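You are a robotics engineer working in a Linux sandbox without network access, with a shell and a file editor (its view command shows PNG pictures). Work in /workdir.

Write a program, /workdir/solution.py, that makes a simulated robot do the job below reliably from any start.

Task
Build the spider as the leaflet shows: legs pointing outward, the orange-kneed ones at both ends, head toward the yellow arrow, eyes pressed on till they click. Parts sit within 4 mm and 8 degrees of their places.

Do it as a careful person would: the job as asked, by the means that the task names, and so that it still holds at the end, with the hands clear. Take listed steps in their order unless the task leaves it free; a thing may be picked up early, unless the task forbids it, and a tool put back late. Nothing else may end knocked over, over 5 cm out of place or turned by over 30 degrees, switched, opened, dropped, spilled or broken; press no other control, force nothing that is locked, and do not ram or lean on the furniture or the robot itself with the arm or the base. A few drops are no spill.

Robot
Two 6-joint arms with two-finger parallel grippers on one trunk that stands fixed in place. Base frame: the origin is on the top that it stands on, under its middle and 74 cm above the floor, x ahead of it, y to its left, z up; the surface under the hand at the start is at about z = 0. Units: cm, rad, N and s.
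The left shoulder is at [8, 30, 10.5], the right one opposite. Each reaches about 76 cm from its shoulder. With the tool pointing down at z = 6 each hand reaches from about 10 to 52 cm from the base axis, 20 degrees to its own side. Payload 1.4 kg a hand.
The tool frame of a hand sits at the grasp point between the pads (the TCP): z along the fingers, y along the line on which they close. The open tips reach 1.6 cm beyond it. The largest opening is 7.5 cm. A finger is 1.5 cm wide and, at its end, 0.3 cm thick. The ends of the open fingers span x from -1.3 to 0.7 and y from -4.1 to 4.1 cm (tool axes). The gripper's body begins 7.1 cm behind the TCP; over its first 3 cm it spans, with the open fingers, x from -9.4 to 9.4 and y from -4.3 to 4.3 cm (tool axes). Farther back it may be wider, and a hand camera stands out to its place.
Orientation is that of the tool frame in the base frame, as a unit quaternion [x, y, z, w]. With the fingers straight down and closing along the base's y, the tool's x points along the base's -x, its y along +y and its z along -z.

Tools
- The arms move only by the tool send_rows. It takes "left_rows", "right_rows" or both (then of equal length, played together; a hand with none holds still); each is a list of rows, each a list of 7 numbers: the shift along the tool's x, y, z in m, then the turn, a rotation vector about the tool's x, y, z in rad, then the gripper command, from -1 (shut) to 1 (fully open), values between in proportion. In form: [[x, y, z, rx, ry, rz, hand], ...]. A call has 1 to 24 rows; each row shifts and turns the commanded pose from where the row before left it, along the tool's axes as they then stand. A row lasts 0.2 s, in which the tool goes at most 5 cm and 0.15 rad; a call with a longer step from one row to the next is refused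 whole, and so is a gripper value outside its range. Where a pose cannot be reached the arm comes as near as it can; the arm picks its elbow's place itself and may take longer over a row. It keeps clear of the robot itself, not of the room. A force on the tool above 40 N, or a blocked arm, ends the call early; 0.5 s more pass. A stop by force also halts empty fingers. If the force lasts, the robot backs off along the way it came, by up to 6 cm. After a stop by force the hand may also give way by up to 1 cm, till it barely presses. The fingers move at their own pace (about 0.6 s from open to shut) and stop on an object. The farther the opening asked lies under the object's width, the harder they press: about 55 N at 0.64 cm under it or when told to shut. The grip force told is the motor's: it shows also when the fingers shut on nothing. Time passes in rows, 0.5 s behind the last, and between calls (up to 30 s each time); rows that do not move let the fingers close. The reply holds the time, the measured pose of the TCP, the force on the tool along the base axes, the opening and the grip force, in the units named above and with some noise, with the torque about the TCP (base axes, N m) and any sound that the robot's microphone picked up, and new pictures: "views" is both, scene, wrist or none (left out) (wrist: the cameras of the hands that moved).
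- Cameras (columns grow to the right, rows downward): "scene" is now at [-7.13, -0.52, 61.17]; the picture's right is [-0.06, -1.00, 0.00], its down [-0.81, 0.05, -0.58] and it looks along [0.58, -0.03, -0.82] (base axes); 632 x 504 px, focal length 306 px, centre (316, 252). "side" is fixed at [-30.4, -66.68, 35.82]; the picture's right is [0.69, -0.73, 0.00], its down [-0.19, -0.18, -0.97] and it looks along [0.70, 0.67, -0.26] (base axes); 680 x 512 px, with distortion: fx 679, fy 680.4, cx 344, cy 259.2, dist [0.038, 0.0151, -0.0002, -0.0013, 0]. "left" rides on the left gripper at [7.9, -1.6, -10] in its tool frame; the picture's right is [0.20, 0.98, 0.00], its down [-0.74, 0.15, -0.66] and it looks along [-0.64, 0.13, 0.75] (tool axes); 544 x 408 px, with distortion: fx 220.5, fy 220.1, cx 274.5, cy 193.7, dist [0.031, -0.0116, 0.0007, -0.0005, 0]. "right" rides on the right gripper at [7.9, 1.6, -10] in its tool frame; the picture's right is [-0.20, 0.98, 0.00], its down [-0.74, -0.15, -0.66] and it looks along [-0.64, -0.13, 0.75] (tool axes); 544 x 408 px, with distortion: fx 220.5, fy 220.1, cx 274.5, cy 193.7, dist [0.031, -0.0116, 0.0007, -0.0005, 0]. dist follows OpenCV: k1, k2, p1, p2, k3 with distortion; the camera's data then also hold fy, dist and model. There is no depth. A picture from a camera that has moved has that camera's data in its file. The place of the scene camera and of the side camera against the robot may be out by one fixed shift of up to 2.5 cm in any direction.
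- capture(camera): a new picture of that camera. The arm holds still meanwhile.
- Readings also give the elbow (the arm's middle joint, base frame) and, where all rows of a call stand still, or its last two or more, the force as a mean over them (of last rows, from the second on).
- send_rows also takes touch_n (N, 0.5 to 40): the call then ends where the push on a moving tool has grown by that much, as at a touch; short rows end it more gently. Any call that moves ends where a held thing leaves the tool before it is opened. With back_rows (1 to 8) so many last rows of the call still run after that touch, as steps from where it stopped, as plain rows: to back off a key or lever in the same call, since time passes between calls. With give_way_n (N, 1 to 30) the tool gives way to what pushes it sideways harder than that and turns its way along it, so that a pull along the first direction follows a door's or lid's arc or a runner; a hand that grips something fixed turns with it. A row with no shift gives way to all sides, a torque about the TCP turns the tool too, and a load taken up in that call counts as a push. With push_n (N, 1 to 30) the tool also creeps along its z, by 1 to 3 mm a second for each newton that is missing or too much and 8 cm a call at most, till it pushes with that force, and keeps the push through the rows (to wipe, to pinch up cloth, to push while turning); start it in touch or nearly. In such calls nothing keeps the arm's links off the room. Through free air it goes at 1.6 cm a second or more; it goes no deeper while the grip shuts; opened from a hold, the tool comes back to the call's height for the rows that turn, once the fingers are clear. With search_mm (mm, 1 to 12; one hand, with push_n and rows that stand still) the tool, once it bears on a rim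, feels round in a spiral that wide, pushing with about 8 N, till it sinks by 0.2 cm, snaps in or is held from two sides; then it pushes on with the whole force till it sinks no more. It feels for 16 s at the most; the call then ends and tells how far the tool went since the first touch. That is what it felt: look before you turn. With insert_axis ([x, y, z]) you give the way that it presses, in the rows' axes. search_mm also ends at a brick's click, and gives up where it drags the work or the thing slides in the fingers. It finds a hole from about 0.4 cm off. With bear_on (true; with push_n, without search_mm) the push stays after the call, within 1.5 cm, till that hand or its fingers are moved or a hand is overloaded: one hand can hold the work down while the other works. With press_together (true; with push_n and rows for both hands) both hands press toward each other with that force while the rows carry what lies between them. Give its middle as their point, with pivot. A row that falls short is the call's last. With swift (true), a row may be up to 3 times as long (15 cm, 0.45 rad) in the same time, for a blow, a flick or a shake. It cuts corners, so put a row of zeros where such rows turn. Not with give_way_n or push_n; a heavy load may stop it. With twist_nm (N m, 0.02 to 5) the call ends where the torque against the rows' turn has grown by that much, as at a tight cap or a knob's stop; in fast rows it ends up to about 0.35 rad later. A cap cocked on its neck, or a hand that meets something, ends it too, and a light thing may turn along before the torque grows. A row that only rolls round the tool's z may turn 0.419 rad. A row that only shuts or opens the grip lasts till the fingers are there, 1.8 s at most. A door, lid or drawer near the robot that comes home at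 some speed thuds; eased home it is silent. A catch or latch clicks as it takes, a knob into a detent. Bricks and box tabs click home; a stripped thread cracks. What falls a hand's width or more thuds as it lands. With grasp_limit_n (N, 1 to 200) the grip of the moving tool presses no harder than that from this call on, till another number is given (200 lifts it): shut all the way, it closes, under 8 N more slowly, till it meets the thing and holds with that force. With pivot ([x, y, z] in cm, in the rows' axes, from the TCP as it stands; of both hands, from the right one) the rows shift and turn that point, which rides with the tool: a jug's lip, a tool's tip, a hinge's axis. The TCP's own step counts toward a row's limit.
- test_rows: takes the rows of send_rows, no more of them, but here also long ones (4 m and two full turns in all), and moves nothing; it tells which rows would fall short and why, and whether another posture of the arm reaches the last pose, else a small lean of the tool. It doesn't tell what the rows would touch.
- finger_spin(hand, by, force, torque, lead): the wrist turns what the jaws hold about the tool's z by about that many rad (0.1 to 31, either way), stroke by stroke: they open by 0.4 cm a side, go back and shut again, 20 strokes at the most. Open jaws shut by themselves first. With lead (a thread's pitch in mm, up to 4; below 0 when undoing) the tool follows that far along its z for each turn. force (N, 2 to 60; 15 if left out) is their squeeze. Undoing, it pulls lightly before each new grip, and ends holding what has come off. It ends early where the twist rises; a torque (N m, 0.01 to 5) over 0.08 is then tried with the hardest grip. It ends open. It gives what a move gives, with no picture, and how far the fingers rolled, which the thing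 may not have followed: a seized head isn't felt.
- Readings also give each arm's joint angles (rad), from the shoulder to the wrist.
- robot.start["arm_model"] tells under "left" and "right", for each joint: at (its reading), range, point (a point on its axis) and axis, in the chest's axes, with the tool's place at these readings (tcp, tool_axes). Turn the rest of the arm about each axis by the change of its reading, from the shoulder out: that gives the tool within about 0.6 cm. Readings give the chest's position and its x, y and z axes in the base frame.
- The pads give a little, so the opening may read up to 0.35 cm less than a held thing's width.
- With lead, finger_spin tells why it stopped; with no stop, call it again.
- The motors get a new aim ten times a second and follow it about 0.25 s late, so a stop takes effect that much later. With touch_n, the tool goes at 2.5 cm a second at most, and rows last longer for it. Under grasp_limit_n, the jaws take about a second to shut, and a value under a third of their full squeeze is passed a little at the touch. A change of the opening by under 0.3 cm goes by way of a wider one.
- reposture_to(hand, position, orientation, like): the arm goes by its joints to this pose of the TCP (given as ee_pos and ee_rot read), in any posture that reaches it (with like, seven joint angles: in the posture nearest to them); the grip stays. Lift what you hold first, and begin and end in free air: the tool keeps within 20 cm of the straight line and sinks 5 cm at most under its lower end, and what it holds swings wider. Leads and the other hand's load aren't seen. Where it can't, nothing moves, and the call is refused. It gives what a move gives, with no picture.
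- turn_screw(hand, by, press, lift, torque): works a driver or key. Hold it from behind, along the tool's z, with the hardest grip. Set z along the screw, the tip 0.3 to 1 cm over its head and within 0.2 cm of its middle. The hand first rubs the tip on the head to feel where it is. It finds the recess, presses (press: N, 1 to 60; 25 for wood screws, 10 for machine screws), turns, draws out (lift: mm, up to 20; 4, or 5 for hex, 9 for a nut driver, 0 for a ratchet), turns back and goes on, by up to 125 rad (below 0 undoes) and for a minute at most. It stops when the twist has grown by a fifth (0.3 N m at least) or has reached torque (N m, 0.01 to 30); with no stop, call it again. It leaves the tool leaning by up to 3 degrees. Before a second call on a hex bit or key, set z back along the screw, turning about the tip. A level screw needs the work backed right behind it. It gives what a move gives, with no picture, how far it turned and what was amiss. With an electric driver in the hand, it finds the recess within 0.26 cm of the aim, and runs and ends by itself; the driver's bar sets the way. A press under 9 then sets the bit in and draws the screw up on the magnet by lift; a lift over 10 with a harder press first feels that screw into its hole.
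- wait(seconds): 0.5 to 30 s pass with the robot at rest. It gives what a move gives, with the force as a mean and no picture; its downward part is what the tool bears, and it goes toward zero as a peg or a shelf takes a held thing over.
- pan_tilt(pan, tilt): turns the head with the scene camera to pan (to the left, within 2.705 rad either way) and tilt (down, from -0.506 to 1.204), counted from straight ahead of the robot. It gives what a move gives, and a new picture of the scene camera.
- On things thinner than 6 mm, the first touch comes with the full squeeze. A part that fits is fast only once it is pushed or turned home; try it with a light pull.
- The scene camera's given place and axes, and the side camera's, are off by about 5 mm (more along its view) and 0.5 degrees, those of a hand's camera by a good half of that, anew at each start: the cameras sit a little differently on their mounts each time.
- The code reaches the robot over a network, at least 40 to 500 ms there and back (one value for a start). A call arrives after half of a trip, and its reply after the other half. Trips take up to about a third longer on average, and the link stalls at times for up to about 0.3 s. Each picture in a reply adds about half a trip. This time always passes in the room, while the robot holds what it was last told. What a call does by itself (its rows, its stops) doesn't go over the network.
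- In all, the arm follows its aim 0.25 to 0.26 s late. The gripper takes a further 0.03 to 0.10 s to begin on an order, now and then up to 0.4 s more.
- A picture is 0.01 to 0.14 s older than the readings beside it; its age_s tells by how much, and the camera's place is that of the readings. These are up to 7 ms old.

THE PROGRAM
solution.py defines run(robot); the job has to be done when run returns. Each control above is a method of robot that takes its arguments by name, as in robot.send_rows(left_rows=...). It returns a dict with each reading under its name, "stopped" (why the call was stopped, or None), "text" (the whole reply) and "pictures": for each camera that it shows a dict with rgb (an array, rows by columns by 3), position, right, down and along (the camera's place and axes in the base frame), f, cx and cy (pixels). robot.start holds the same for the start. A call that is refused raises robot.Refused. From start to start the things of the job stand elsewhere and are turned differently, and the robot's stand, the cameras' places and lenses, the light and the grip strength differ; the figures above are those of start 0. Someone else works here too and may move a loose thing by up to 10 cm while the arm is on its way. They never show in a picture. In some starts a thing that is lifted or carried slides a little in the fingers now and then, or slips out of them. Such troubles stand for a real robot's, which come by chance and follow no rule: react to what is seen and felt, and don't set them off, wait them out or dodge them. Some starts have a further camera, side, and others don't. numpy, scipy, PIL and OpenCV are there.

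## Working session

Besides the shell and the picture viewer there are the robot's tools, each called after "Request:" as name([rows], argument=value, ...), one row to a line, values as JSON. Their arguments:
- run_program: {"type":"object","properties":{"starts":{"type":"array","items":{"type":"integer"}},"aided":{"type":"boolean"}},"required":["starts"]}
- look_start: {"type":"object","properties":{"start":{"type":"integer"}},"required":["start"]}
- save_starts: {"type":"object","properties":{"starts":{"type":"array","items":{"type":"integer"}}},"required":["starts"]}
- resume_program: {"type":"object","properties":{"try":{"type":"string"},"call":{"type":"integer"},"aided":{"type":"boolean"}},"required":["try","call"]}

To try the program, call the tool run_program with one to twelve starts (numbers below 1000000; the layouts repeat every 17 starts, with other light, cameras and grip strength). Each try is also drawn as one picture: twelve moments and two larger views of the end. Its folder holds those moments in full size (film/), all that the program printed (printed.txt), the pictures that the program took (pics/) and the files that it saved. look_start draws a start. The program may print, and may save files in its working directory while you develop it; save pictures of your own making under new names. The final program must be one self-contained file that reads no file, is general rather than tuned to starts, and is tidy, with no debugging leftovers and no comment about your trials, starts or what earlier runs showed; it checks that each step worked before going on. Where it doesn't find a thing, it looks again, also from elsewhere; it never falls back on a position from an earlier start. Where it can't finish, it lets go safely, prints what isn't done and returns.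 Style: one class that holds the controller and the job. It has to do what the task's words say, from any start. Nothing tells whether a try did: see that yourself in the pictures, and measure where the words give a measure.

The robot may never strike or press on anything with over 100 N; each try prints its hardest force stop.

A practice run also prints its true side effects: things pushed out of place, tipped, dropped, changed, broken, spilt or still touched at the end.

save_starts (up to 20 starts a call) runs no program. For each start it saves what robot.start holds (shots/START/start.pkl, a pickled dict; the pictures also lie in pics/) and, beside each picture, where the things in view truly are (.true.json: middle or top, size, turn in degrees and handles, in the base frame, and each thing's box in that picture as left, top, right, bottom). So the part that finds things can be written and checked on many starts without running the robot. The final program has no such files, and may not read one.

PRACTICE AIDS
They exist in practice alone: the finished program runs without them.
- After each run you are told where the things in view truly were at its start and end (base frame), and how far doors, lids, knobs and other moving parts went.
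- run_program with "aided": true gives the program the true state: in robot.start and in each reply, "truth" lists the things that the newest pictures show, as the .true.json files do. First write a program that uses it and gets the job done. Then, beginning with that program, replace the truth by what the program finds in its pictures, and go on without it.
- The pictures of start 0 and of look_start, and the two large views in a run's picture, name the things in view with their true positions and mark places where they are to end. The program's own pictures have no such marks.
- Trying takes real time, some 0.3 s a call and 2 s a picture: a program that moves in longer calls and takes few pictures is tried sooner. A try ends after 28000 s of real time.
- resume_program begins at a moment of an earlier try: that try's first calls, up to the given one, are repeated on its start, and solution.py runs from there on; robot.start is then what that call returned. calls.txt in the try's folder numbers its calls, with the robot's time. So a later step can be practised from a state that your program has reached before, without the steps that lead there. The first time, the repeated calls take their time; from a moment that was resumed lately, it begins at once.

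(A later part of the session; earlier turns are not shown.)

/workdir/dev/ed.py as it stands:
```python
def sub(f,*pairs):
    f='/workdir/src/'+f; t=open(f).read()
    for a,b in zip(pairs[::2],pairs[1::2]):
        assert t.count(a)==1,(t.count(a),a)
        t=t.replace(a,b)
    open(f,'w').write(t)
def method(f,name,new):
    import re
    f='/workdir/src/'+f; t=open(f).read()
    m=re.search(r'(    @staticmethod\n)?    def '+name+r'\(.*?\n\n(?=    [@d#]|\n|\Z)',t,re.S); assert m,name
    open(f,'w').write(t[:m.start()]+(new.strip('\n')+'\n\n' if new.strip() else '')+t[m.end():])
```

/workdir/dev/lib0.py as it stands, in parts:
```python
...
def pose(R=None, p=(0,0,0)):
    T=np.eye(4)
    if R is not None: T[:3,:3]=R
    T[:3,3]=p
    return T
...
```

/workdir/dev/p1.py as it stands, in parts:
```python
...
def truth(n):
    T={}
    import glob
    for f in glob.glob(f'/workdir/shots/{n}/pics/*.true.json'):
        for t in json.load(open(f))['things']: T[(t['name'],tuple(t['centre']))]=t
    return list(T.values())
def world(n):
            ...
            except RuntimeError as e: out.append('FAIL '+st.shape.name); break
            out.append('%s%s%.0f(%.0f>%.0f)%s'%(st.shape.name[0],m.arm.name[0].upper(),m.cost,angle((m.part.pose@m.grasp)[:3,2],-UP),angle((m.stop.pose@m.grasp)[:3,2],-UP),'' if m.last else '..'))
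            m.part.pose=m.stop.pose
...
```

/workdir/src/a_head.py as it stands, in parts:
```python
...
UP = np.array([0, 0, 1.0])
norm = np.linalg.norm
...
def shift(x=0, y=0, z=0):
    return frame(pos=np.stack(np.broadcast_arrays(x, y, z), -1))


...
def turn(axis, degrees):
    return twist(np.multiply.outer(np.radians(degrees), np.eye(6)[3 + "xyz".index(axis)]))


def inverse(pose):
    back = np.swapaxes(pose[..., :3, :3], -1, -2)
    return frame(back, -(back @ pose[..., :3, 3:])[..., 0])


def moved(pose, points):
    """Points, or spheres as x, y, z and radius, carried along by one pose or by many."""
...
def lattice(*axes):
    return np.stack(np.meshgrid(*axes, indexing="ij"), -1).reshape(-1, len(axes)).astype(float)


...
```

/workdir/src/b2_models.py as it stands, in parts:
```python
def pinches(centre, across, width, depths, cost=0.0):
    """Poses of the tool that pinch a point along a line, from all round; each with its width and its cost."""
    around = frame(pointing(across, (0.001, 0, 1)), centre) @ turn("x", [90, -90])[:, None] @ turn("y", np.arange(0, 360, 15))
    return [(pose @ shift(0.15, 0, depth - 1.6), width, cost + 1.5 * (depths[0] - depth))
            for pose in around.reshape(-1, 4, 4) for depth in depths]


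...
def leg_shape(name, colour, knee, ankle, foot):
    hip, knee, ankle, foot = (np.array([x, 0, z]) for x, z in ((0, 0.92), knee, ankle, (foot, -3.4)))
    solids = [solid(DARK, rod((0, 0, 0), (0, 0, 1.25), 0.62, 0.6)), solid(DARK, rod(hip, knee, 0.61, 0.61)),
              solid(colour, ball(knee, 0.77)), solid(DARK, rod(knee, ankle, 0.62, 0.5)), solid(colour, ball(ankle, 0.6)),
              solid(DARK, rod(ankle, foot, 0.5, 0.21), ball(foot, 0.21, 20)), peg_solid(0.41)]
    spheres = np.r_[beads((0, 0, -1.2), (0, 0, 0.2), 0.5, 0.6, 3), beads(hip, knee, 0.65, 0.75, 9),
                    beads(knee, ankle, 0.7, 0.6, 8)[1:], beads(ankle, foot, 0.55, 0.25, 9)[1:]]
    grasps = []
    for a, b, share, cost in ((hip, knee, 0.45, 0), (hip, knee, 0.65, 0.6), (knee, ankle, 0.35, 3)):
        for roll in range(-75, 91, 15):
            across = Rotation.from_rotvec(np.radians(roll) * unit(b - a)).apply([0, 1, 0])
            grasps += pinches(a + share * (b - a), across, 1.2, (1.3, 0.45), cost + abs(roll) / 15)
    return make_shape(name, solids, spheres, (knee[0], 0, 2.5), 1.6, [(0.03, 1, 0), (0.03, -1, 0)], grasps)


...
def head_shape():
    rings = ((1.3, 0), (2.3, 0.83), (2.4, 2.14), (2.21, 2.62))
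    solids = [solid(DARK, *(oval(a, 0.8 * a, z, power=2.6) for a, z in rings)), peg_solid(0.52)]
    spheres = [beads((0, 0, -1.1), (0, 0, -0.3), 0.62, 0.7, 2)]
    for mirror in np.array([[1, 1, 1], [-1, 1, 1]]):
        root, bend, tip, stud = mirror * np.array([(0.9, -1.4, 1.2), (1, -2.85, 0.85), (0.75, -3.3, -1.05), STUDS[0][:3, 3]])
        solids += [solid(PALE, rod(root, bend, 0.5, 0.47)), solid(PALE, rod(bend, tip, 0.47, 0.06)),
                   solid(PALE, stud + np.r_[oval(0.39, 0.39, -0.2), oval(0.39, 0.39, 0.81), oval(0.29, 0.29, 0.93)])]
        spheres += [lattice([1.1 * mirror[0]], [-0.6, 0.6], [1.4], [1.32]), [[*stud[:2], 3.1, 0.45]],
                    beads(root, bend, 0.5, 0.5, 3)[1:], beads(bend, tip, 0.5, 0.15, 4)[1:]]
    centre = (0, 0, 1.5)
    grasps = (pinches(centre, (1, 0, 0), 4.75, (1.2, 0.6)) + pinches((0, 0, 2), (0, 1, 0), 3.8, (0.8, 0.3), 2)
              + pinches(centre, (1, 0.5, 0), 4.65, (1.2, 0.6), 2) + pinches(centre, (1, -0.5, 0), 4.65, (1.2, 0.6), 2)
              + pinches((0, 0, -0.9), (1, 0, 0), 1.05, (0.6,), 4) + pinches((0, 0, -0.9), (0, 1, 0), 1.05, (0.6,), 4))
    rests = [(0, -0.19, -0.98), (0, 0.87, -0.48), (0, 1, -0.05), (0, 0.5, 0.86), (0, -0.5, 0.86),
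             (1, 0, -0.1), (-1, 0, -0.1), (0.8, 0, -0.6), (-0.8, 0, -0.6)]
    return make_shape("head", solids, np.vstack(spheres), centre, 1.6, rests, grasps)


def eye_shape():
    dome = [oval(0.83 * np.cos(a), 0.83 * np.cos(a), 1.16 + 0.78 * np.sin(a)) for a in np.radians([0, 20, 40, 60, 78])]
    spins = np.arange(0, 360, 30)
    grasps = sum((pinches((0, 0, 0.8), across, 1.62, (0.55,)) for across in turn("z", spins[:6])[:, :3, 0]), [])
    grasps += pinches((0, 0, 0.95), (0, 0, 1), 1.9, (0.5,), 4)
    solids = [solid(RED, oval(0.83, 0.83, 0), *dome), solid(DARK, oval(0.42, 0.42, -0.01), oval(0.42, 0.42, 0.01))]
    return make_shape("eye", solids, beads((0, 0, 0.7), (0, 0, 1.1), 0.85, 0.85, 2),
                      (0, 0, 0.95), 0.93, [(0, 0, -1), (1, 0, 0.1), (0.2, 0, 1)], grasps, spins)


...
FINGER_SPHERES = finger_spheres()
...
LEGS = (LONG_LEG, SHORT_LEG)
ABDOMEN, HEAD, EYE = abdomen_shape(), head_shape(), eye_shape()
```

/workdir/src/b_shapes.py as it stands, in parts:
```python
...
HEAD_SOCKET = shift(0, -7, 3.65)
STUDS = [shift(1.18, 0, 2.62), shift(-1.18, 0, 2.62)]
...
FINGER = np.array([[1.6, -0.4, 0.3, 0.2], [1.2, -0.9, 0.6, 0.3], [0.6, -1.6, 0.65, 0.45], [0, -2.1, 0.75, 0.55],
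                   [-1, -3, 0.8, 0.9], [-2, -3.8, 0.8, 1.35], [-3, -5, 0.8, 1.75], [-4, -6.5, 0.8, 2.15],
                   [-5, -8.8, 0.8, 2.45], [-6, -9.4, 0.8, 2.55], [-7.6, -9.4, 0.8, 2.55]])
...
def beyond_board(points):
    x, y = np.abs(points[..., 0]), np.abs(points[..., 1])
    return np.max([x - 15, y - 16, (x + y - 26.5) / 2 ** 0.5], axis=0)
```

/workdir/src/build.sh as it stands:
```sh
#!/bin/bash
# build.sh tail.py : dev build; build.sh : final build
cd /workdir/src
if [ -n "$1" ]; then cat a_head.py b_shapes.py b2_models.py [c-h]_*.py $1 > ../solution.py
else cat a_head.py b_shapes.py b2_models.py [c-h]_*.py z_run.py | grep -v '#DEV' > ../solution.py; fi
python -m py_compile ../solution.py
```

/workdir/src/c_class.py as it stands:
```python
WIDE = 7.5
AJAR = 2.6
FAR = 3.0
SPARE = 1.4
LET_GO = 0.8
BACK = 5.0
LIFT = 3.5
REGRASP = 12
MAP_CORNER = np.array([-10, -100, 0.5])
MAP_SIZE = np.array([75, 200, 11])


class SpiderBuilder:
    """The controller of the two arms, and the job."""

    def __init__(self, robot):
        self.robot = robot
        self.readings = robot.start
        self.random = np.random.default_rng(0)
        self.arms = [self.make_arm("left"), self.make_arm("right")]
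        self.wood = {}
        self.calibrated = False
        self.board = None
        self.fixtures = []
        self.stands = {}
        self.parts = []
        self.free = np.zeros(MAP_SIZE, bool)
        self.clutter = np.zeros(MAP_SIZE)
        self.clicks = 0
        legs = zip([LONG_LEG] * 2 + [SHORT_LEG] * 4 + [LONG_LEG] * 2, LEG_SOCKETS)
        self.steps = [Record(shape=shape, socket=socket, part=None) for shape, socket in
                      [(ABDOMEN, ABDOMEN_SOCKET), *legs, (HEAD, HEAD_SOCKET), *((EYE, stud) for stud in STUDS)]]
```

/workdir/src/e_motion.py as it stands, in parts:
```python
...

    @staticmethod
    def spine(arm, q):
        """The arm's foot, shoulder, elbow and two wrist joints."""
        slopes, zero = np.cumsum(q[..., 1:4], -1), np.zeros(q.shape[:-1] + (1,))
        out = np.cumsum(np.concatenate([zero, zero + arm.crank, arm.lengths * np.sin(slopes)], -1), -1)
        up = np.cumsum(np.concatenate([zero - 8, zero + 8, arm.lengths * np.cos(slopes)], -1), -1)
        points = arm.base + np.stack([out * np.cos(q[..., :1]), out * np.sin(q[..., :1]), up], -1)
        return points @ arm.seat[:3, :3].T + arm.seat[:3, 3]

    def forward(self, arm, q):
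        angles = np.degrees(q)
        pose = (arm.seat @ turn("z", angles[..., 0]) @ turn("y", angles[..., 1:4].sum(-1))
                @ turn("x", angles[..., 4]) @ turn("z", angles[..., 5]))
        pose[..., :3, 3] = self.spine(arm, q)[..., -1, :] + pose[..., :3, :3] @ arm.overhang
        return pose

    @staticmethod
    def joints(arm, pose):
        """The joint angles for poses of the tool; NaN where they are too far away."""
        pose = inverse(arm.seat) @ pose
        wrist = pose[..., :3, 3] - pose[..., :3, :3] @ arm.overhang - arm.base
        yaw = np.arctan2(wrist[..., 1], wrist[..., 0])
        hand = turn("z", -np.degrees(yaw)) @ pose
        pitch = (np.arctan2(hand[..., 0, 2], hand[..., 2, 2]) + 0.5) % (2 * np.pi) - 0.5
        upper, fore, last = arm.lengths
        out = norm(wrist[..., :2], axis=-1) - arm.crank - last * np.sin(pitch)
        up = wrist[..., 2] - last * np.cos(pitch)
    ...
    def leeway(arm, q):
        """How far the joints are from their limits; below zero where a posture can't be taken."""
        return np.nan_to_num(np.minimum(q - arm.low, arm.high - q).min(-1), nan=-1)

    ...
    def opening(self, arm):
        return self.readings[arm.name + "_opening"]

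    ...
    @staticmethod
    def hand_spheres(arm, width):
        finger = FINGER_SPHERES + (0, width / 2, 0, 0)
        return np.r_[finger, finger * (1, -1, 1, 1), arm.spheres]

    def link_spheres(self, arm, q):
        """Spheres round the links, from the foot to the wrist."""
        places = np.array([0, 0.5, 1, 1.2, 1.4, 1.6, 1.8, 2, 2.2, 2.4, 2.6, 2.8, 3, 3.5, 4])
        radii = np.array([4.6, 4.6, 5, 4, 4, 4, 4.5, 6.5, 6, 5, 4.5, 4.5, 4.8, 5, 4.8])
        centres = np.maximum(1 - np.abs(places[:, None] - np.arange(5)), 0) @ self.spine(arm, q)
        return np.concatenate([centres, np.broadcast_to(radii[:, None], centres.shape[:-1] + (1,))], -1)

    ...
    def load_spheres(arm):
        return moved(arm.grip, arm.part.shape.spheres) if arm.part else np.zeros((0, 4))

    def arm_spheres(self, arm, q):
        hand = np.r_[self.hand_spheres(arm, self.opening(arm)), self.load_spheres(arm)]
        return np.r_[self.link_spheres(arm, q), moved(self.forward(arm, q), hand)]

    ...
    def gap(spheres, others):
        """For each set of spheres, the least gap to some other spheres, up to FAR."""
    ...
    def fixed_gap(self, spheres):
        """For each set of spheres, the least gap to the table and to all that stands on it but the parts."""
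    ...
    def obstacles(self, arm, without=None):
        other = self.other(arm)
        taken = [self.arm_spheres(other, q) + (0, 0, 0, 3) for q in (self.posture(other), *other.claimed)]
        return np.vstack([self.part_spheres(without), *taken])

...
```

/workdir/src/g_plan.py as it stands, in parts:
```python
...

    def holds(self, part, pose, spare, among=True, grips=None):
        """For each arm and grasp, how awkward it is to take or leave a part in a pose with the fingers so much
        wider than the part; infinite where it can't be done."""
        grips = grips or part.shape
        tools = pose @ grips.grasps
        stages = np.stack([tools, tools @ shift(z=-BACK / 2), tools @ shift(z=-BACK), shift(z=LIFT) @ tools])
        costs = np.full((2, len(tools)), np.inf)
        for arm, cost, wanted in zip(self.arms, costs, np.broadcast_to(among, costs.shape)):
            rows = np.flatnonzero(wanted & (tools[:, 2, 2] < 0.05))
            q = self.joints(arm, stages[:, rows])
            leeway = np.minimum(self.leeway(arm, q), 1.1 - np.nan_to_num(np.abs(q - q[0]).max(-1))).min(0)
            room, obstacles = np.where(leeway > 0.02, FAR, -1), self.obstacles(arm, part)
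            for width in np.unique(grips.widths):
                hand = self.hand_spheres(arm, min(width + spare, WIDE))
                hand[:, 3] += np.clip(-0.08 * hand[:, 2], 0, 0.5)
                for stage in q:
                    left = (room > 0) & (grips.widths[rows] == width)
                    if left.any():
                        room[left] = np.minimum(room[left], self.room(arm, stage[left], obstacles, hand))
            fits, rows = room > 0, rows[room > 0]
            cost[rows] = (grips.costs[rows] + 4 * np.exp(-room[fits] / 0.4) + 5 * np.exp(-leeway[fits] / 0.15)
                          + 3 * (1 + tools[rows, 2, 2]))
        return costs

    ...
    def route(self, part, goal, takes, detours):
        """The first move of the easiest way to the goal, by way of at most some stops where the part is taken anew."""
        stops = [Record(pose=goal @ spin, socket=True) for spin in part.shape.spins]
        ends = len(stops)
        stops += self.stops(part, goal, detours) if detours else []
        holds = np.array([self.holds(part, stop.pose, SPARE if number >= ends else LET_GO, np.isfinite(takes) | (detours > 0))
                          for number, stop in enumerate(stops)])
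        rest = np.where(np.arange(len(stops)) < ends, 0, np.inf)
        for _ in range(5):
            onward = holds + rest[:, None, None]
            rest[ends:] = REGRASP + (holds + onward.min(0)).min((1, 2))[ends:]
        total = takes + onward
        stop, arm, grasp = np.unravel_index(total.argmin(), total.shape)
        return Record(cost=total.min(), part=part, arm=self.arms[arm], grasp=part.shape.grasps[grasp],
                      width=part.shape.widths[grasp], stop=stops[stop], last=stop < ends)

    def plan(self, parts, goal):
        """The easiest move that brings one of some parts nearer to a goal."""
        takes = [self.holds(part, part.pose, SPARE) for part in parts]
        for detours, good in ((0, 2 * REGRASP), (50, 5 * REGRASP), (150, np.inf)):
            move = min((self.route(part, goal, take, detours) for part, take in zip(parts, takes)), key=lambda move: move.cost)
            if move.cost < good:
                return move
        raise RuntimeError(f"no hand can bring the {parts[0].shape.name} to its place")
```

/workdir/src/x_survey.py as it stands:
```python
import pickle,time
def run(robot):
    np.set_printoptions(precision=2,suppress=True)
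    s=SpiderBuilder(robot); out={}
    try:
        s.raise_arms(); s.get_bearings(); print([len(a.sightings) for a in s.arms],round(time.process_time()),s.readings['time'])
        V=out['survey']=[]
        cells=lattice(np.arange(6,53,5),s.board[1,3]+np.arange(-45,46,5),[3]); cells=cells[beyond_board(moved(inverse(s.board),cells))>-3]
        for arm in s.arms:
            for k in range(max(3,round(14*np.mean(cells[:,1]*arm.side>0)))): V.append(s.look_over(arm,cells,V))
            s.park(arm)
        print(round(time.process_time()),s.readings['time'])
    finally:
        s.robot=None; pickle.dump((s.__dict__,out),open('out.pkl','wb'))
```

```bash
cd /workdir/dev; python - <<'EOF'
from ed import *
method('e_motion.py','room','''
    @staticmethod
    def finger_gap(tools, width, spheres, tips):
        """For each pose of the tool, the least gap between its fingers and some spheres, counted so many times at the tips."""
        x, y, z, radius = np.moveaxis(moved(inverse(tools), spheres), -1, 0)
        low, high, thick = (np.interp(-z, -FINGER[:, 0], column) for column in FINGER.T[1:])
        past_rim = np.max([x - high, np.clip(0.8 + 0.07 * z, 0.45, 0.7) * (low - x), z - FINGER[0, 0], FINGER[-1, 0] - z], axis=0)
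        past_face = np.maximum(width / 2 - np.abs(y), 0.93 * (np.abs(y) - width / 2 - thick))
        gaps = np.hypot(np.maximum(past_rim, 0), np.maximum(past_face, 0)) - radius
        return (gaps * np.where(z > 0.3, tips, 1)).min(-1, initial=FAR)

    def room(self, arm, q, obstacles, width=None):
        """For each posture, the least gap round the arm, its hand and its load. For a grasp with the fingers at
        some width there is no load, and the fingertips may come three times as close."""
        width, load, tips = (self.opening(arm), self.load_spheres(arm), 1) if width is None else (width, np.zeros((0, 4)), 3)
        tools, links = self.forward(arm, q), self.link_spheres(arm, q)
        fingers = self.finger_spheres(width)
        ends, roots = (moved(tools, fingers[(fingers[:, 2] > 0.3) == end]) for end in (True, False))
        body = moved(tools, np.r_[arm.spheres, load])
        hand = np.concatenate([body, roots, ends], 1)
        own = norm(hand[:, :, None, :3] - links[:, None, :6, :3], axis=-1) - hand[:, :, 3:] - links[:, None, :6, 3]
        body = np.concatenate([body, links[:, 4:]], 1)
        off_axis = (links[:, -1, :2] - arm.base[:2])[:, None] @ np.stack([np.cos(q[:, :1]), np.sin(q[:, :1])], 1) - 7
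        return np.min([own.min((1, 2)), off_axis.ravel(), self.gap(body, obstacles), self.finger_gap(tools, width, obstacles, tips),
                       self.fixed_gap(np.concatenate([body, roots], 1)), tips * self.fixed_gap(ends)], axis=0)
''')
method('e_motion.py','hand_spheres','''
    @staticmethod
    def finger_spheres(width):
        finger = FINGER_SPHERES + (0, width / 2, 0, 0)
        return np.r_[finger, finger * (1, -1, 1, 1)]
''')
sub('e_motion.py','hand = np.r_[self.hand_spheres(arm, self.opening(arm)), self.load_spheres(arm)]','hand = np.r_[self.finger_spheres(self.opening(arm)), arm.spheres, self.load_spheres(arm)]')
sub('g_plan.py','''                hand = self.hand_spheres(arm, min(width + spare, WIDE))
                hand[:, 3] += np.clip(-0.08 * hand[:, 2], 0, 0.5)
''','','obstacles, hand))','obstacles, width + spare) - 0.15)','4 * np.exp(-room[fits] / 0.4)','10 * np.exp(-room[fits] / 0.35)')
sub('b2_models.py','turn("z", spins[:6])[:, :3, 0]','LEVEL_LINES','def pinches(','LEVEL_LINES = turn("z", np.arange(0, 180, 15))[:, :3, 0]\n\n\ndef pinches(',
'''    rests = [(0, -0.19''','''    grasps += sum((pinches(stud[:3, 3] + 0.5 * UP, across, 0.78, (0.35,), 5) for stud in STUDS for across in LEVEL_LINES), [])
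    rests = [(0, 0, -1), (0, -0.19''')
EOF
sed -i "s/'' if m.last else '..'))/('' if st.shape is not HEAD else 'w%.1f'%m.width)+('' if m.last else '..')))/" p1.py
../src/build.sh x_survey.py; python -c "
from dv import *
print([len(x.grasps) for x in (*LEGS,ABDOMEN,HEAD,EYE)])"; (python p1.py 0 1 2 3 4 5 6 7 8 > /tmp/a.txt 2>&1 & python p1.py 9 10 11 12 13 14 15 16 > /tmp/b.txt 2>&1; wait); cat /tmp/a.txt /tmp/b.txt | sed 's/ [ls][LR][0-9]([0-9>]*)//g'
```

```text
[1720, 1572, 570, 544, 624]
0 aR7(33>33) hL13(30>30)w0.8 eL13(45>45) eL11(15>15) 3s
1 aR20(0>0).. aR3(30>30) hL43(15>24)w0.8.. hL13(34>30)w0.8 eR12(15>15) eL23(15>15) 7s
2 aR17(15>15).. aL3(41>41) hL15(30>30)w0.8 eR13(45>45) eL12(15>15) 4s
3 aR18(0>0).. aR3(30>30) FAIL head eL6(30>30) FAIL eye 28s
4 aR15(15>15).. aL1(30>30) hL13(30>30)w0.8 eL31(0>0).. eR12(15>15) FAIL eye 20s
5 aR2(30>30) hL12(30>30)w0.8 eR13(45>45) eL11(15>15) 3s
6 aR3(21>21) hL32(0>0)w4.7.. hL13(30>30)w0.8 eL14(45>45) eL11(15>15) 6s
7 aR4(21>21) hL50(45>18)w4.8.. hL29(42>16)w4.8.. hL13(1>60)w4.8 eL30(15>15).. eR12(15>15) FAIL eye 26s
8 aR18(0>0).. aR2(30>30) hL17(45>45)w4.8 eL14(45>45) FAIL eye 16s
9 aL4(15>15) sL10(0>0) sL18(45>45).. lL24(41>41) lL21(45>45).. hL52(15>15)w4.8.. hL32(45>18)w4.8.. hL16(27>60)w4.8 eL13(15>15) FAIL eye 24s
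10 aR19(0>0).. aL1(30>30) hL48(15>48)w4.8.. hL43(18>44)w4.8.. hL26(29>29)w4.8.. hR12(33>30)w0.8 eR13(45>45) eL36(45>45).. eL12(15>15) 18s
11 aR2(21>21) hL14(30>30)w0.8 eL11(15>15) eL30(0>0).. eR13(15>15) 5s
12 FAIL abdomen hL16(30>30)w0.8 eL13(45>45) eL35(30>30).. eL11(15>15) 10s
13 aR1(30>30) hL15(30>30)w0.8 eL14(45>45) eL11(15>15) 2s
14 aR6(15>15) FAIL head eL14(15>15) eL27(0>0).. eL11(30>30) 17s
15 aR16(15>15).. aL2(33>33) hL13(30>30)w0.8 eR13(45>45) FAIL eye 15s
16 aR10(21>21) hL23(30>30)w0.8 eR13(45>45) FAIL eye 14s
```

```bash
cd /workdir/dev; cat > p2.py <<'EOF'
from p1 import *
s=world(int(sys.argv[1])); k=int(sys.argv[2]); both=int(sys.argv[3]); spare=float(sys.argv[4])
s.parts=[Record(shape=st.shape,pose=s.board@st.socket) for st in s.steps[:10]]
goal=s.board@HEAD_SOCKET@STUDS[k]
if both: s.parts.append(Record(shape=EYE,pose=s.board@HEAD_SOCKET@STUDS[1-k]))
yaws=np.arange(-180,180,15); pit=np.arange(-60,61,7.5)
print('     '+''.join('%4d'%y for y in yaws))
for p in pit:
    T=goal@shift(z=.8)@turn('z',yaws-90)@turn('x',180)@turn('y',p)@shift(.15,0,-1.05); R=[]
    for arm in s.arms:
        q=s.joints(arm,np.array([T,T@shift(z=-5),shift(z=3.5)@T])); ok=s.leeway(arm,q).min(0)>.02
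        R.append(np.where(ok,np.min([s.room(arm,np.nan_to_num(x),s.obstacles(arm),1.62+spare) for x in q],0),-9))
    R=np.array(R); print('%4d '%p+''.join('    ' if r.max()<-8 else '   .' if r.max()<0 else '%3d%s'%(r.max()*10,'b' if r.min()>0 else 'lr'[r.argmax()]) for r in R.T))
EOF
python p2.py 8 0 0 .8; python p2.py 8 1 1 .8; python p2.py 11 1 1 .8
```

```text
     -180-165-150-135-120-105 -90 -75 -60 -45 -30 -15   0  15  30  45  60  75  90 105 120 135 150 165
 -60                    .   .   .   .   .   .   .  2b   .  2r   .   .   .   .   .   .                
 -52                    .   .   .   .   .   .   .  4b  2b  0r   .   .   .   .   .   .   .            
 -45                    .   .   .   .   .   .   .  0b  2b   .   .   .   .   .   .   .   .            
 -37                    .   .   .   .   .   .  1b  1b  0b   .   .   .   .   .   .   .   .            
 -30                .   .   .   .   .   .   .   .   .   .   .   .   .   .   .   .   .   .            
 -22                    .   .   .  2l  1l   .   .   .   .   .   .   .   .   .   .  0r   .            
 -15                    .   .   .   .   .   .   .   .   .   .   .   .   .   .   .  3r  2r            
  -7                            .   .   .   .   .   .   .   .   .   .   .   .  1r  5r                
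   0                                                                                                 
   7                                    .                                                       .   .
  15        .                           .                           .   .                      0r   .
  22   1l   .                       .   .                           .   .                       .   .
  30    .   .                       .   .                           .   .                       .  1r
  37    .  1l                       .   .                           .   .                       .  1r
  45   1l   .                       .   .                           .   .                       .   .
  52    .   .                       .   .                               .                           .
  60    .                           .   .                               .                           .
     -180-165-150-135-120-105 -90 -75 -60 -45 -30 -15   0  15  30  45  60  75  90 105 120 135 150 165
 -60                    .   .   .   .   .   .   .   .   .   .   .   .   .   .   .   .   .            
 -52                    .   .   .   .   .   .   .   .   .   .   .   .   .   .   .   .   .            
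 -45                    .   .   .   .   .   .   .   .   .   .   .   .   .   .   .   .   .            
 -37                    .   .   .   .   .   .   .   .   .   .   .   .   .   .   .   .   .            
 -30                .   .   .   .   .   .   .   .   .   .   .   .   .   .   .   .   .   .            
 -22                .   .  0l   .   .   .   .   .   .   .   .   .   .  0r  2r   .   .   .            
 -15                   2l  3l   .   .   .   .   .   .   .   .   .   .   .   .   .   .   .            
  -7                    .  5l  1l   .   .   .   .   .   .   .   .   .   .   .   .   .                
   0                                                                                                 
   7        .                           .                           .   .                           .
  15        .                           .                           .   .                       .   .
  22    .   .                           .                           .   .                       .   .
  30    .   .                       .   .                           .   .                       .   .
  37    .   .                       .   .                           .   .                           .
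  45    .   .                       .   .                               .                           .
  52    .   .                       .   .                               .                           .
  60    .   .                       .   .                               .                           .
     -180-165-150-135-120-105 -90 -75 -60 -45 -30 -15   0  15  30  45  60  75  90 105 120 135 150 165
 -60    .   .   .   .   .   .   .   .                                       .   .   .   .   .   .   .
 -52    .   .   .   .   .   .   .   .                                       .   .   .   .   .   .   .
 -45    .   .   .   .   .   .   .   .                                       .   .   .   .   .   .   .
 -37    .   .   .   .   .   .   .   .                                       .   .   .   .   .   .   .
 -30    .   .   .   .   .   .   .   .                                       .   .   .   .   .   .   .
 -22    .   .   .   .   .  0r   .   .                                           .   .   .   .   .   .
 -15    .   .   .   .  2r  3r   .                                                   .   .   .   .   .
  -7                                                                                                 
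   0                                                                                                 
   7                                                                                                 
  15                        .                                                                        
  22                        .                       .           .                                    
  30                        .                       .           .                   .                
  37                        .                       .           .                   .                
  45                        .                       .           .                   .                
  52                        .                       .           .                   .                
  60                        .                       .           .                   .                
```

```bash
cd /workdir/dev; python - <<'EOF'
from ed import *
sub('b2_models.py','lattice([1.1 * mirror[0]], [-0.6, 0.6], [1.4], [1.32])','lattice([1.15 * mirror[0]], [-0.62, 0.62], [1.38], [1.25])')
EOF
../src/build.sh x_survey.py; sed -i 's/shift(z=.8)/shift(z=1.)/; s/shift(.15,0,-1.05)/shift(.05,0,-1.15)/; s/z=3.5/z=2.3/' p2.py; python p2.py 8 0 0 .5; python p2.py 8 1 1 .5; python p2.py 11 1 1 .5 | head -10;  python p2.py 9 1 1 .5 | head -10; python p2.py 9 0 1 .5 | head -10
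```

```text
     -180-165-150-135-120-105 -90 -75 -60 -45 -30 -15   0  15  30  45  60  75  90 105 120 135 150 165
 -60                    .   .   .   .   .   .  3l  9b  8b  4r   .   .   .   .   .   .                
 -52                    .   .   .   .   .   .  5l  9b  6b  2r   .   .   .   .   .   .   .            
 -45                    .   .  0l   .   .  0l  8l  6b  4b  1b   .   .   .   .   .   .   .            
 -37                   2l  1l  3l  1l  1l  1l  5l  3b  2b  0b   .   .   .   .   .   .   .            
 -30                   0l  2l  8l  6l  5l  3l  1b  0b  1b  0b   .   .   .   .   .   .   .            
 -22                    .   .  2l  4l  1l   .   .   .  0b   .   .   .   .   .   .  2r   .            
 -15                    .   .   .   .   .   .   .   .   .   .   .   .   .   .  1r  5r  4r            
  -7                                .   .   .       .   .   .   .   .   .  0r  3r  7r                
   0                                                                                                 
   7                                    .                                                      7r  2r
  15        .                           .                               .                      3r  5r
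  22   3l   .                       .   .                           .   .                      7r  4r
  30   6l  0l                       .   .                           .   .                      4r  7r
  37   5l  3l                       .   .                           .   .                      0r  4r
  45   8l  4l                       .   .                               .                      1r  7r
  52    .   .                       .   .                               .                           .
  60    .                           .                                   .                           .
     -180-165-150-135-120-105 -90 -75 -60 -45 -30 -15   0  15  30  45  60  75  90 105 120 135 150 165
 -60                    .   .   .   .   .   .   .  2b  1b   .   .   .   .   .   .   .   .            
 -52                    .   .   .   .   .   .   .  2b  1b   .   .   .   .   .   .   .   .            
 -45                    .   .   .   .   .   .   .  1b  1b   .   .   .   .   .  0r   .   .            
 -37                    .   .   .   .   .   .   .  0b  1b   .   .   .   .  1r  3r  1r   .            
 -30                    .   .   .   .   .   .   .  0b  1b   .   .   .  0r  3r  7r  2r  0r            
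 -22                    .  2l   .   .   .   .   .   .  0b   .   .   .  1r  4r  2r   .   .            
 -15                   4l  5l  1l   .   .   .   .   .   .   .   .   .   .   .   .   .   .            
  -7                       7l  3l  0l   .   .   .   .   .   .   .   .   .   .   .                    
   0                                                                                                 
   7        .                           .                               .                           .
  15        .                           .                           .   .                           .
  22   1l   .                           .                           .   .                           .
  30   1l   .                       .   .                           .   .                          0r
  37   1l   .                       .   .                           .   .                          1r
  45   1l   .                       .   .                               .                          2r
  52    .   .                       .   .                               .                           .
  60    .   .                       .   .                               .                           .
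     -180-165-150-135-120-105 -90 -75 -60 -45 -30 -15   0  15  30  45  60  75  90 105 120 135 150 165
 -60    .   .   .   .   .   .   .   .                                       .   .   .   .   .   .   .
 -52    .   .   .   .   .   .   .   .                                       .   .   .   .   .   .   .
 -45    .   .   .   .   .   .   .   .                                       .  0l   .   .   .   .   .
 -37    .   .   .   .   .   .   .   .                                      1l  3l  1l   .   .   .   .
 -30    .   .   .   .   .   .   .   .                                      3l  7l  2l  0l   .   .   .
 -22    .   .   .   .   .  2r   .   .                                          2l   .   .   .   .   .
 -15    .   .   .   .  4r  5r                                                       .   .   .   .   .
  -7                                                                                                 
   0                                                                                                 
     -180-165-150-135-120-105 -90 -75 -60 -45 -30 -15   0  15  30  45  60  75  90 105 120 135 150 165
 -60                                            .  2l  1l   .   .   .   .   .                        
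 -52                                        .   .  2l  1l   .   .   .   .   .   .                    
 -45                                        .   .  1l  1l   .   .   .   .   .  0l                    
 -37                                        .   .  0l  1l   .   .   .   .  1l  3l                    
 -30                                        .   .  0l  1l   .   .   .  0l  3l  7l                    
 -22                                    .   .   .   .  0l   .   .   .  1l  4l  2l   .                
 -15                                    .   .   .   .   .   .   .   .   .   .   .   .                
  -7                                    .   .   .   .   .   .   .   .   .   .   .   .                
   0                           5l  1l   .   .   .   .   .   .   .   .   .   .   .   .   .   .        
     -180-165-150-135-120-105 -90 -75 -60 -45 -30 -15   0  15  30  45  60  75  90 105 120 135 150 165
 -60                                            .   .  1l   .   .   .   .   .                        
 -52                                        .   .   .  1l   .   .   .   .   .                        
 -45                                        .   .   .  1l  1l   .   .   .   .                        
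 -37                                        .   .   .  1l  0l   .   .   .   .   .                    
 -30                                   0l   .   .   .  1l  0l   .   .   .   .   .                    
 -22                                   1l   .   .   .  0l   .   .   .   .   .   .                    
 -15                                    .   .   .   .   .   .   .   .   .   .  1l  5l                
  -7                                .   .   .   .   .   .   .   .   .   .  0l  3l  7l                
   0                            .   .   .   .   .   .   .   .   .   .   .  1l  5l  1l   .            
```

```bash
cd /workdir/dev; python - <<'EOF'
from ed import *
sub('b2_models.py','def pinches(centre, across, width, depths, cost=0.0):','def pinches(centre, across, width, depths, cost=0.0, step=7.5):',
'turn("y", np.arange(0, 360, 15))','turn("y", np.arange(0, 360, step))','shift(0.15, 0, depth - 1.6)','shift(depth / 8, 0, depth - 1.6)',
'cost + abs(roll) / 15)','cost + abs(roll) / 15, 15)','pinches((0, 0, 0.8), across, 1.62, (0.55,))','pinches((0, 0, 1), across, 1.62, (0.5,))')
sub('c_class.py','LET_GO = 0.8','LET_GO = 0.6','LIFT = 3.5','LIFT = 1.6')
sub('g_plan.py','shift(z=LIFT) @ tools','shift(z=part.shape.peg + LIFT) @ tools')
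EOF
../src/build.sh x_survey.py; python -c "
from dv import *
print([len(x.grasps) for x in (*LEGS,ABDOMEN,HEAD,EYE)])"; (python p1.py 0 1 2 3 4 5 6 7 8 > /tmp/a.txt 2>&1 & python p1.py 9 10 11 12 13 14 15 16 > /tmp/b.txt 2>&1; wait); cat /tmp/a.txt /tmp/b.txt | sed 's/ [ls][LR][0-9]([0-9>]*)//g'
```

```text
[1717, 1574, 1138, 1171, 1248]
0 aR5(31>31) hL13(30>30)w0.8 eL4(30>30) eL8(15>15) 3s
1 aR20(17>17).. aR3(23>23) hL42(8>8)w0.8.. hR13(53>53)w0.8 eL4(30>30) eL21(15>15) 11s
2 aR15(22>23).. aL2(38>38) hL15(30>30)w0.8 eL3(30>30) eR4(30>30) 6s
3 aR18(0>0).. aR3(30>30) FAIL head eL3(30>30) FAIL eye 52s
4 aR15(15>15).. aL1(30>30) hL13(30>30)w0.8 eL10(30>30) FAIL eye 25s
5 aR2(30>30) hL13(30>30)w0.8 eL3(30>30) eL7(15>15) 3s
6 aR3(21>21) hL31(15>15)w4.8.. hL14(53>53)w0.8 eL3(30>30) eL7(15>15) 10s
7 aR4(21>21) hL50(45>18)w4.8.. hL26(35>9)w4.8.. hL11(1>60)w4.8 eL8(23>23) FAIL eye 36s
8 aR18(0>0).. aR2(30>30) hL13(45>45)w0.8 eL5(30>30) FAIL eye 30s
9 aL4(15>15) sL21(30>30).. sL18(45>45).. lL24(41>41) lL20(45>45).. hL49(0>0)w4.8.. hL33(37>25)w4.8.. hL16(27>60)w4.8 eL6(45>45) FAIL eye 61s
10 aR19(0>0).. aL1(30>30) hL45(15>48)w4.8.. hR37(10>36)w4.8.. hL12(33>30)w0.8 eL6(45>45) eR5(30>30) 19s
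11 aR2(17>17) hL15(30>30)w0.8 eL7(15>15) eL4(30>30) 3s
12 FAIL abdomen hL16(30>30)w0.8 eL3(30>30) eL25(37>37).. eL6(15>15) 16s
13 aR1(30>30) hL15(30>30)w0.8 eL3(30>30) eL7(15>15) 3s
14 aR6(15>15) FAIL head eL11(22>22) eL13(30>30) 26s
15 aR16(15>15).. aL2(38>38) hL13(30>30)w0.8 eL5(30>30) FAIL eye 30s
16 aR9(17>17) hL21(30>30)w0.8 eL4(30>30) FAIL eye 26s
```

```bash
cd /workdir/dev; cat > p4.py <<'EOF'
from p1 import *
for n in range(17):
    s=world(n); loose=[p for p in s.parts if p.shape in(HEAD,EYE,ABDOMEN)]; out=''
    for p in loose:
        if p.shape is ABDOMEN and n!=12: continue
        if p.shape is not ABDOMEN: s.parts=[Record(shape=st.shape,pose=s.board@st.socket) for st in s.steps[:9]]+[x for x in loose if x.shape is EYE or x is p]
        c=moved(p.pose,p.shape.centre)[0]; h=s.holds(p,p.pose,SPARE)
        out+=' | %s %s st%s b%.1f %s'%(p.shape.name[0],c.round(0),moved(inverse(s.stands[1]),c)[0,:2].round(1),beyond_board(moved(inverse(s.board),c))[0],np.isfinite(h).sum(1))
    print(n,out.replace('. ',' ').replace('.]',']'))
EOF
python p4.py
```

```text
0  | h [30 34  4] st[-9.5  6.3] b17.6 [309   0] | e [26 21  2] st[-13.3  -6.7] b4.4 [113   7] | e [36 20  2] st[-3.4 -8 ] b3.7 [18  3]
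1  | h [17 30  4] st[-15.2   3.9] b17.7 [8 0] | e [17 23  2] st[-15.5  -3.1] b13.4 [51  0] | e [19 18  2] st[-12.8  -8.4] b7.8 [114  23]
2  | h [24 38  3] st[-14.6   9.4] b24.7 [285   0] | e [21 19  1] st[-17.8  -8.8] b9.5 [56 17] | e [25 21  2] st[-14.1  -7.5] b7.9 [126  13]
3  | h [13 33  2] st[-19.2   5.2] b19.9 [0 0] | e [24 22  2] st[-8.6 -5.8] b6.9 [105  10] | e [27 16  1] st[ -5.5 -11.8] b1.3 [0 0]
4  | h [28 38  4] st[-11.4   8.4] b24.3 [319   0] | e [29 20  1] st[-10.2  -9.8] b6.0 [18  0] | e [36 20  1] st[-2.7 -9.4] b6.5 [0 0]
5  | h [33 30  4] st[-5.8  2.8] b16.7 [312   0] | e [24 20  2] st[-14.4  -7.5] b6.6 [127  21] | e [30 20  2] st[-8.7 -7.3] b6.6 [119  11]
6  | h [18 34  3] st[-19.1   4 ] b17.6 [50  0] | e [26 28  2] st[-10.8  -1.5] b10.9 [106   0] | e [28 24  2] st[-8.9 -6.1] b6.3 [109   2]
7  | h [27 43  1] st[-10.6  14.9] b29.5 [23  0] | e [28 17  1] st[ -8.9 -11.1] b3.5 [80 16] | e [42 18  1] st[  4.6 -10.7] b3.6 [57  1]
8  | h [24 35  4] st[-10.9   6.7] b21.0 [251   0] | e [18 28  1] st[-17.1  -0.3] b14.3 [0 0] | e [32 26  2] st[-3.7 -2.9] b11.0 [32  0]
9  | h [ 9 70  1] st[-27   -0.3] b24.5 [45  0] | e [20 60  1] st[-15.5  -9.8] b9.6 [32  0] | e [31 59  1] st[-3.7 -9.6] b4.8 [0 0]
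10  | h [23 45  1] st[-14.5  15.5] b29.8 [25  0] | e [22 20  1] st[-15.3  -9.7] b6.0 [28 12] | e [34 29  2] st[-3  -0.4] b13.9 [6 0]
11  | h [33 32  4] st[-5.9  3.1] b14.6 [296   0] | e [24 26  2] st[-14.7  -2.8] b8.2 [117   0] | e [32 22  2] st[-6.8 -6.5] b5.0 [89  0]
12  | a [ 18 -31   3] st[-19.5 -59.5] b18.5 [0 8] | h [23 29  4] st[-15.6   0.6] b12.6 [122   0] | e [29 21  2] st[-9.1 -7 ] b4.6 [104   2] | e [35 26  2] st[-3.3 -1.6] b9.7 [12  0]
13  | h [24 32  4] st[-12.2   0.7] b17.1 [225   0] | e [20 25  2] st[-14.5  -7.1] b9.8 [99  0] | e [30 29  2] st[-6.2 -0.9] b14.4 [106   0]
14  | h [14 27  1] st[-25.7  -1.1] b15.5 [0 0] | e [20 28  1] st[-19.3  -1 ] b11.9 [79  0] | e [28 26  2] st[-12.1  -2.9] b8.6 [129   0]
15  | h [30 33  4] st[-7.2  4.5] b19.1 [297   0] | e [24 18  1] st[-13.9 -10.6] b6.0 [94 31] | e [28 18  1] st[ -9.9 -10.1] b4.5 [5 0]
16  | h [22 33  3] st[-17.4   6.6] b18.8 [196   0] | e [22 19  1] st[-18   -7.1] b5.1 [81 23] | e [21 22  1] st[-18.8  -3.9] b8.3 [12  3]
```

```bash
cd /workdir/dev; python - <<'EOF'
from ed import *
sub('g_plan.py','def holds(self, part, pose, spare, among','def holds(self, part, pose, among','''in a pose with the fingers so much
        wider than the part; infinite where it can't be done."""''','''in a pose; infinite if impossible."""''','width + spare','width + LET_GO',
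'''self.holds(part, stop.pose, SPARE if number >= ends else LET_GO, np.isfinite(takes) | (detours > 0))
                          for number, stop in enumerate(stops)])''','''self.holds(part, stop.pose, np.isfinite(takes) | (detours > 0)) for stop in stops])''','part.pose, SPARE)','part.pose)')
EOF
sed -i 's/,SPARE)/)/' p4.py; ../src/build.sh x_survey.py; python p4.py | grep -E "^(3|4|7|8|9|12|14|15|16) "
cat > p5.py <<'EOF'
from p1 import *
n=int(sys.argv[1]); s=world(n); xy=np.array(eval(sys.argv[2])); p=min(s.parts,key=lambda p:norm(moved(p.pose,p.shape.centre)[0,:2]-xy))
if p.shape is not ABDOMEN: s.parts=[Record(shape=st.shape,pose=s.board@st.socket) for st in s.steps[:9]]+[x for x in s.parts if x.shape is EYE or x is p]
print([t for t in truth(n) if norm(t['centre'][:2]-xy)<2][0], [a.base for a in s.arms])
T=p.pose@p.shape.grasps
for arm in s.arms:
    q=s.joints(arm,np.stack([T,T@shift(z=-5),shift(z=3)@T])); L=s.leeway(arm,q); ok=np.flatnonzero((L[0]>0)&(T[:,2,2]<.05)); R=[]
    for i in ok:
        m=np.min; got=[]
        np.min=lambda a,**k:(got.append(np.ravel(a)),m(a,**k))[1]
        s.room(arm,q[0,i][None],s.obstacles(arm,p),p.shape.widths[i]+.6); np.min=m; R.append(got[-1])
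    print(arm.name,len(ok),'own offaxis body fing fixed tips')
    for k in np.argsort([-r.min() for r in R])[:6]: i=ok[k]; print(p.shape.widths[i],R[k],L[:,i],np.degrees(q[0,i]).round())
EOF
python p5.py 3 13,33; python p5.py 14 14,27; python p5.py 3 27,16
```

```text
3  | h [13 33  2] st[-19.2   5.2] b19.9 [0 0] | e [24 22  2] st[-8.6 -5.8] b6.9 [106   9] | e [27 16  1] st[ -5.5 -11.8] b1.3 [1 0]
4  | h [28 38  4] st[-11.4   8.4] b24.3 [328   0] | e [29 20  1] st[-10.2  -9.8] b6.0 [25  3] | e [36 20  1] st[-2.7 -9.4] b6.5 [1 0]
7  | h [27 43  1] st[-10.6  14.9] b29.5 [27  0] | e [28 17  1] st[ -8.9 -11.1] b3.5 [87 16] | e [42 18  1] st[  4.6 -10.7] b3.6 [64  1]
8  | h [24 35  4] st[-10.9   6.7] b21.0 [249   0] | e [18 28  1] st[-17.1  -0.3] b14.3 [0 0] | e [32 26  2] st[-3.7 -2.9] b11.0 [49  0]
9  | h [ 9 70  1] st[-27   -0.3] b24.5 [47  0] | e [20 60  1] st[-15.5  -9.8] b9.6 [28  0] | e [31 59  1] st[-3.7 -9.6] b4.8 [0 0]
12  | a [ 18 -31   3] st[-19.5 -59.5] b18.5 [ 0 10] | h [23 29  4] st[-15.6   0.6] b12.6 [123   0] | e [29 21  2] st[-9.1 -7 ] b4.6 [105   3] | e [35 26  2] st[-3.3 -1.6] b9.7 [22  0]
14  | h [14 27  1] st[-25.7  -1.1] b15.5 [0 0] | e [20 28  1] st[-19.3  -1 ] b11.9 [80  0] | e [28 26  2] st[-12.1  -2.9] b8.6 [129   0]
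15  | h [30 33  4] st[-7.2  4.5] b19.1 [291   0] | e [24 18  1] st[-13.9 -10.6] b6.0 [104  31] | e [28 18  1] st[ -9.9 -10.1] b4.5 [10  3]
16  | h [22 33  3] st[-17.4   6.6] b18.8 [203   0] | e [22 19  1] st[-18   -7.1] b5.1 [92 23] | e [21 22  1] st[-18.8  -3.9] b8.3 [12  3]
{'name': 'spider head', 'centre': [12.4, 33.4, 2.0], 'size': [4.8, 5.3, 5.2], 'yaw': -121.0, 'tilt': 81, 'foot_top_z': [-1.5, 5.4]} [array([ 6.  , 29.99, 10.52]), array([  6.  , -30.01,  10.52])]
left 413 own offaxis body fing fixed tips
1.05 [ 0.29 13.7   3.    3.    0.39  0.62] [0.22 0.02 0.08] [ 47.   4. 122.  81.   6. -11.]
1.05 [ 0.96 15.33  3.    3.    0.13  0.31] [ 0.17 -0.03  0.04] [ 48.  12. 119.  84.   7.  -9.]
1.05 [-0.15 11.89  3.    3.    0.66  1.06] [0.26 0.05 0.12] [ 45.  -5. 126.  79.   5. -13.]
1.05 [-0.31  7.81  3.    3.    1.16  1.86] [0.32 0.1  0.18] [ 42. -23. 133.  76.   2. -17.]
1.05 [-0.34  9.91  3.    3.    0.91  1.56] [0.29 0.08 0.15] [ 44. -14. 129.  77.   3. -15.]
1.05 [ 1.13 16.72  3.    3.   -0.56  0.26] [ 0.12 -0.07 -0.  ] [ 48.  20. 116.  87.   7.  -8.]
right 329 own offaxis body fing fixed tips
0.78 [28.68 37.79 -1.57 -2.81 -2.63 -0.02] [0.45 0.35 0.53] [ 77.  50.  93. -40. -11.  77.]
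4.65 [29.52 46.96 -1.77 -2.96 -1.9  -2.18] [0.63 0.61 0.6 ] [ 71.  59.  53.  13. -42.  56.]
0.78 [28.06 37.57 -1.11 -3.13 -2.92  4.47] [0.26 0.12 0.32] [ 77.  53.  93. -51. -12.  92.]
0.78 [28.11 36.9  -2.13 -3.13 -2.54 -0.11] [0.38 0.27 0.46] [ 80.  50.  95. -44.  -1.  78.]
4.65 [28.06 49.16 -1.17 -3.34 -1.9  -2.16] [0.35 0.5  0.3 ] [ 70.  66.  37.  29. -49.  50.]
0.78 [29.46 38.49 -2.71 -3.35 -1.17 -0.02] [0.71 0.64 0.8 ] [ 79.  45.  90. -26.  -7.  64.]
{'name': 'spider head', 'centre': [14.1, 27.6, 2.1], 'size': [4.8, 5.3, 5.2], 'yaw': 127.0, 'tilt': 151, 'foot_top_z': [-1.5, 5.6]} [array([ 6.  , 29.99, 10.5 ]), array([  6.  , -30.01,  10.5 ])]
left 147 own offaxis body fing fixed tips
1.05 [ 0.03 14.05  3.    1.99  0.68  6.1 ] [ 0.08 -0.11 -0.05] [-59.  13. 121.  89. -19. -24.]
4.75 [ 0.84 11.5   3.    0.04 -0.07  1.88] [0.26 0.05 0.11] [ 15.   1. 128.  79.  10. -19.]
4.75 [-0.13  9.81  3.    0.61  1.16  1.91] [0.28 0.07 0.13] [ 13.  -8. 131.  78.   9. -22.]
4.75 [-0.29  9.54  3.    0.3   0.63  0.33] [0.31 0.09 0.16] [ 13.  -8. 132.  76.   9. -23.]
1.05 [ 0.91 15.32  2.37  2.49 -0.41  6.15] [ 0.04 -0.15 -0.08] [-56.  21. 118.  91. -18. -25.]
4.75 [ 0.66 11.16  2.69 -0.29 -0.55  0.43] [0.29 0.07 0.14] [ 15.   1. 130.  77.  11. -19.]
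right 88 own offaxis body fing fixed tips
1.05 [29.97 41.13 -5.34 -5.38 -5.42  5.89] [0.48 0.42 0.48] [96. 42. 74. 12. 52. 32.]
1.05 [30.18 41.93 -5.97 -5.64 -4.72  5.91] [0.58 0.52 0.58] [94. 43. 66. 27. 47. 38.]
1.05 [29.6  40.48 -4.56 -4.85 -6.03  5.9 ] [0.4  0.32 0.4 ] [97. 43. 81. -6. 57. 24.]
4.65 [28.88 38.03 -4.91 -5.36 -6.28 -0.11] [0.77 0.74 0.8 ] [ 92.  42.  91. -22.  34.  -2.]
1.05 [30.3  42.89 -6.37 -5.82 -4.48  5.97] [0.68 0.64 0.61] [93. 46. 57. 41. 41. 42.]
4.65 [29.11 38.46 -5.44 -5.83 -6.53 -0.84] [0.78 0.74 0.81] [ 92.  43.  90. -22.  34.  -2.]
{'name': 'spider eye', 'centre': [27.1, 16.2, 0.8], 'size': [1.7, 1.7, 1.9], 'yaw': 114.0, 'tilt': 101, 'foot_top_z': [-0.3, 2.0]} [array([ 6.  , 29.99, 10.52]), array([  6.  , -30.01,  10.52])]
left 145 own offaxis body fing fixed tips
1.62 [ 5.53 12.77  2.99  2.76  0.36  0.28] [0.32 0.41 0.42] [-22. -18. 135.  36.  24.  38.]
1.62 [ 5.3  14.47  3.    3.    0.49  0.1 ] [0.42 0.52 0.51] [-26. -13. 129.  42.  18.  36.]
1.62 [ 8.41 21.16  1.45  1.08  0.56 -0.15] [0.51 0.3  0.39] [-25.   7. 108.  64.  20.  40.]
1.62 [ 7.53 19.42  2.68  2.63  0.41 -0.2 ] [0.61 0.38 0.48] [-22.   3. 114.  59.  25.  42.]
1.62 [ 6.95 17.75  3.    3.    0.22 -0.23] [0.59 0.46 0.58] [-18.  -2. 119.  53.  31.  43.]
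1.62 [ 6.72 16.18  3.    2.86  0.16 -0.23] [0.49 0.53 0.58] [-14.  -5. 125.  47.  37.  44.]
right 167 own offaxis body fing fixed tips
1.62 [19.75 44.15  0.43 -0.23 -0.22 -0.88] [0.25 0.06 0.13] [ 79.  61.  32.  79.  32. -37.]
1.62 [22.92 43.21 -1.29  3.   -0.18 -0.03] [0.24 0.07 0.1 ] [ 65.  55.  34.  80. -13. -48.]
1.62 [27.39 35.03 -1.29  0.39 -0.62 -0.95] [0.98 0.98 0.98] [ 70.  29.  87.  26.   1. -54.]
1.62 [21.79 43.14 -1.41 -1.16 -0.18 -0.03] [0.29 0.14 0.16] [ 72.  54.  37.  77.  10. -44.]
1.62 [20.59 41.97 -0.17 -0.59 -1.21 -1.42] [0.62 0.49 0.57] [ 82.  52.  55.  56.  44. -38.]
1.62 [27.16 33.96 -1.3  -1.26 -1.12 -1.43] [0.92 0.92 0.92] [ 76.  30.  95.  12.  19. -57.]
```

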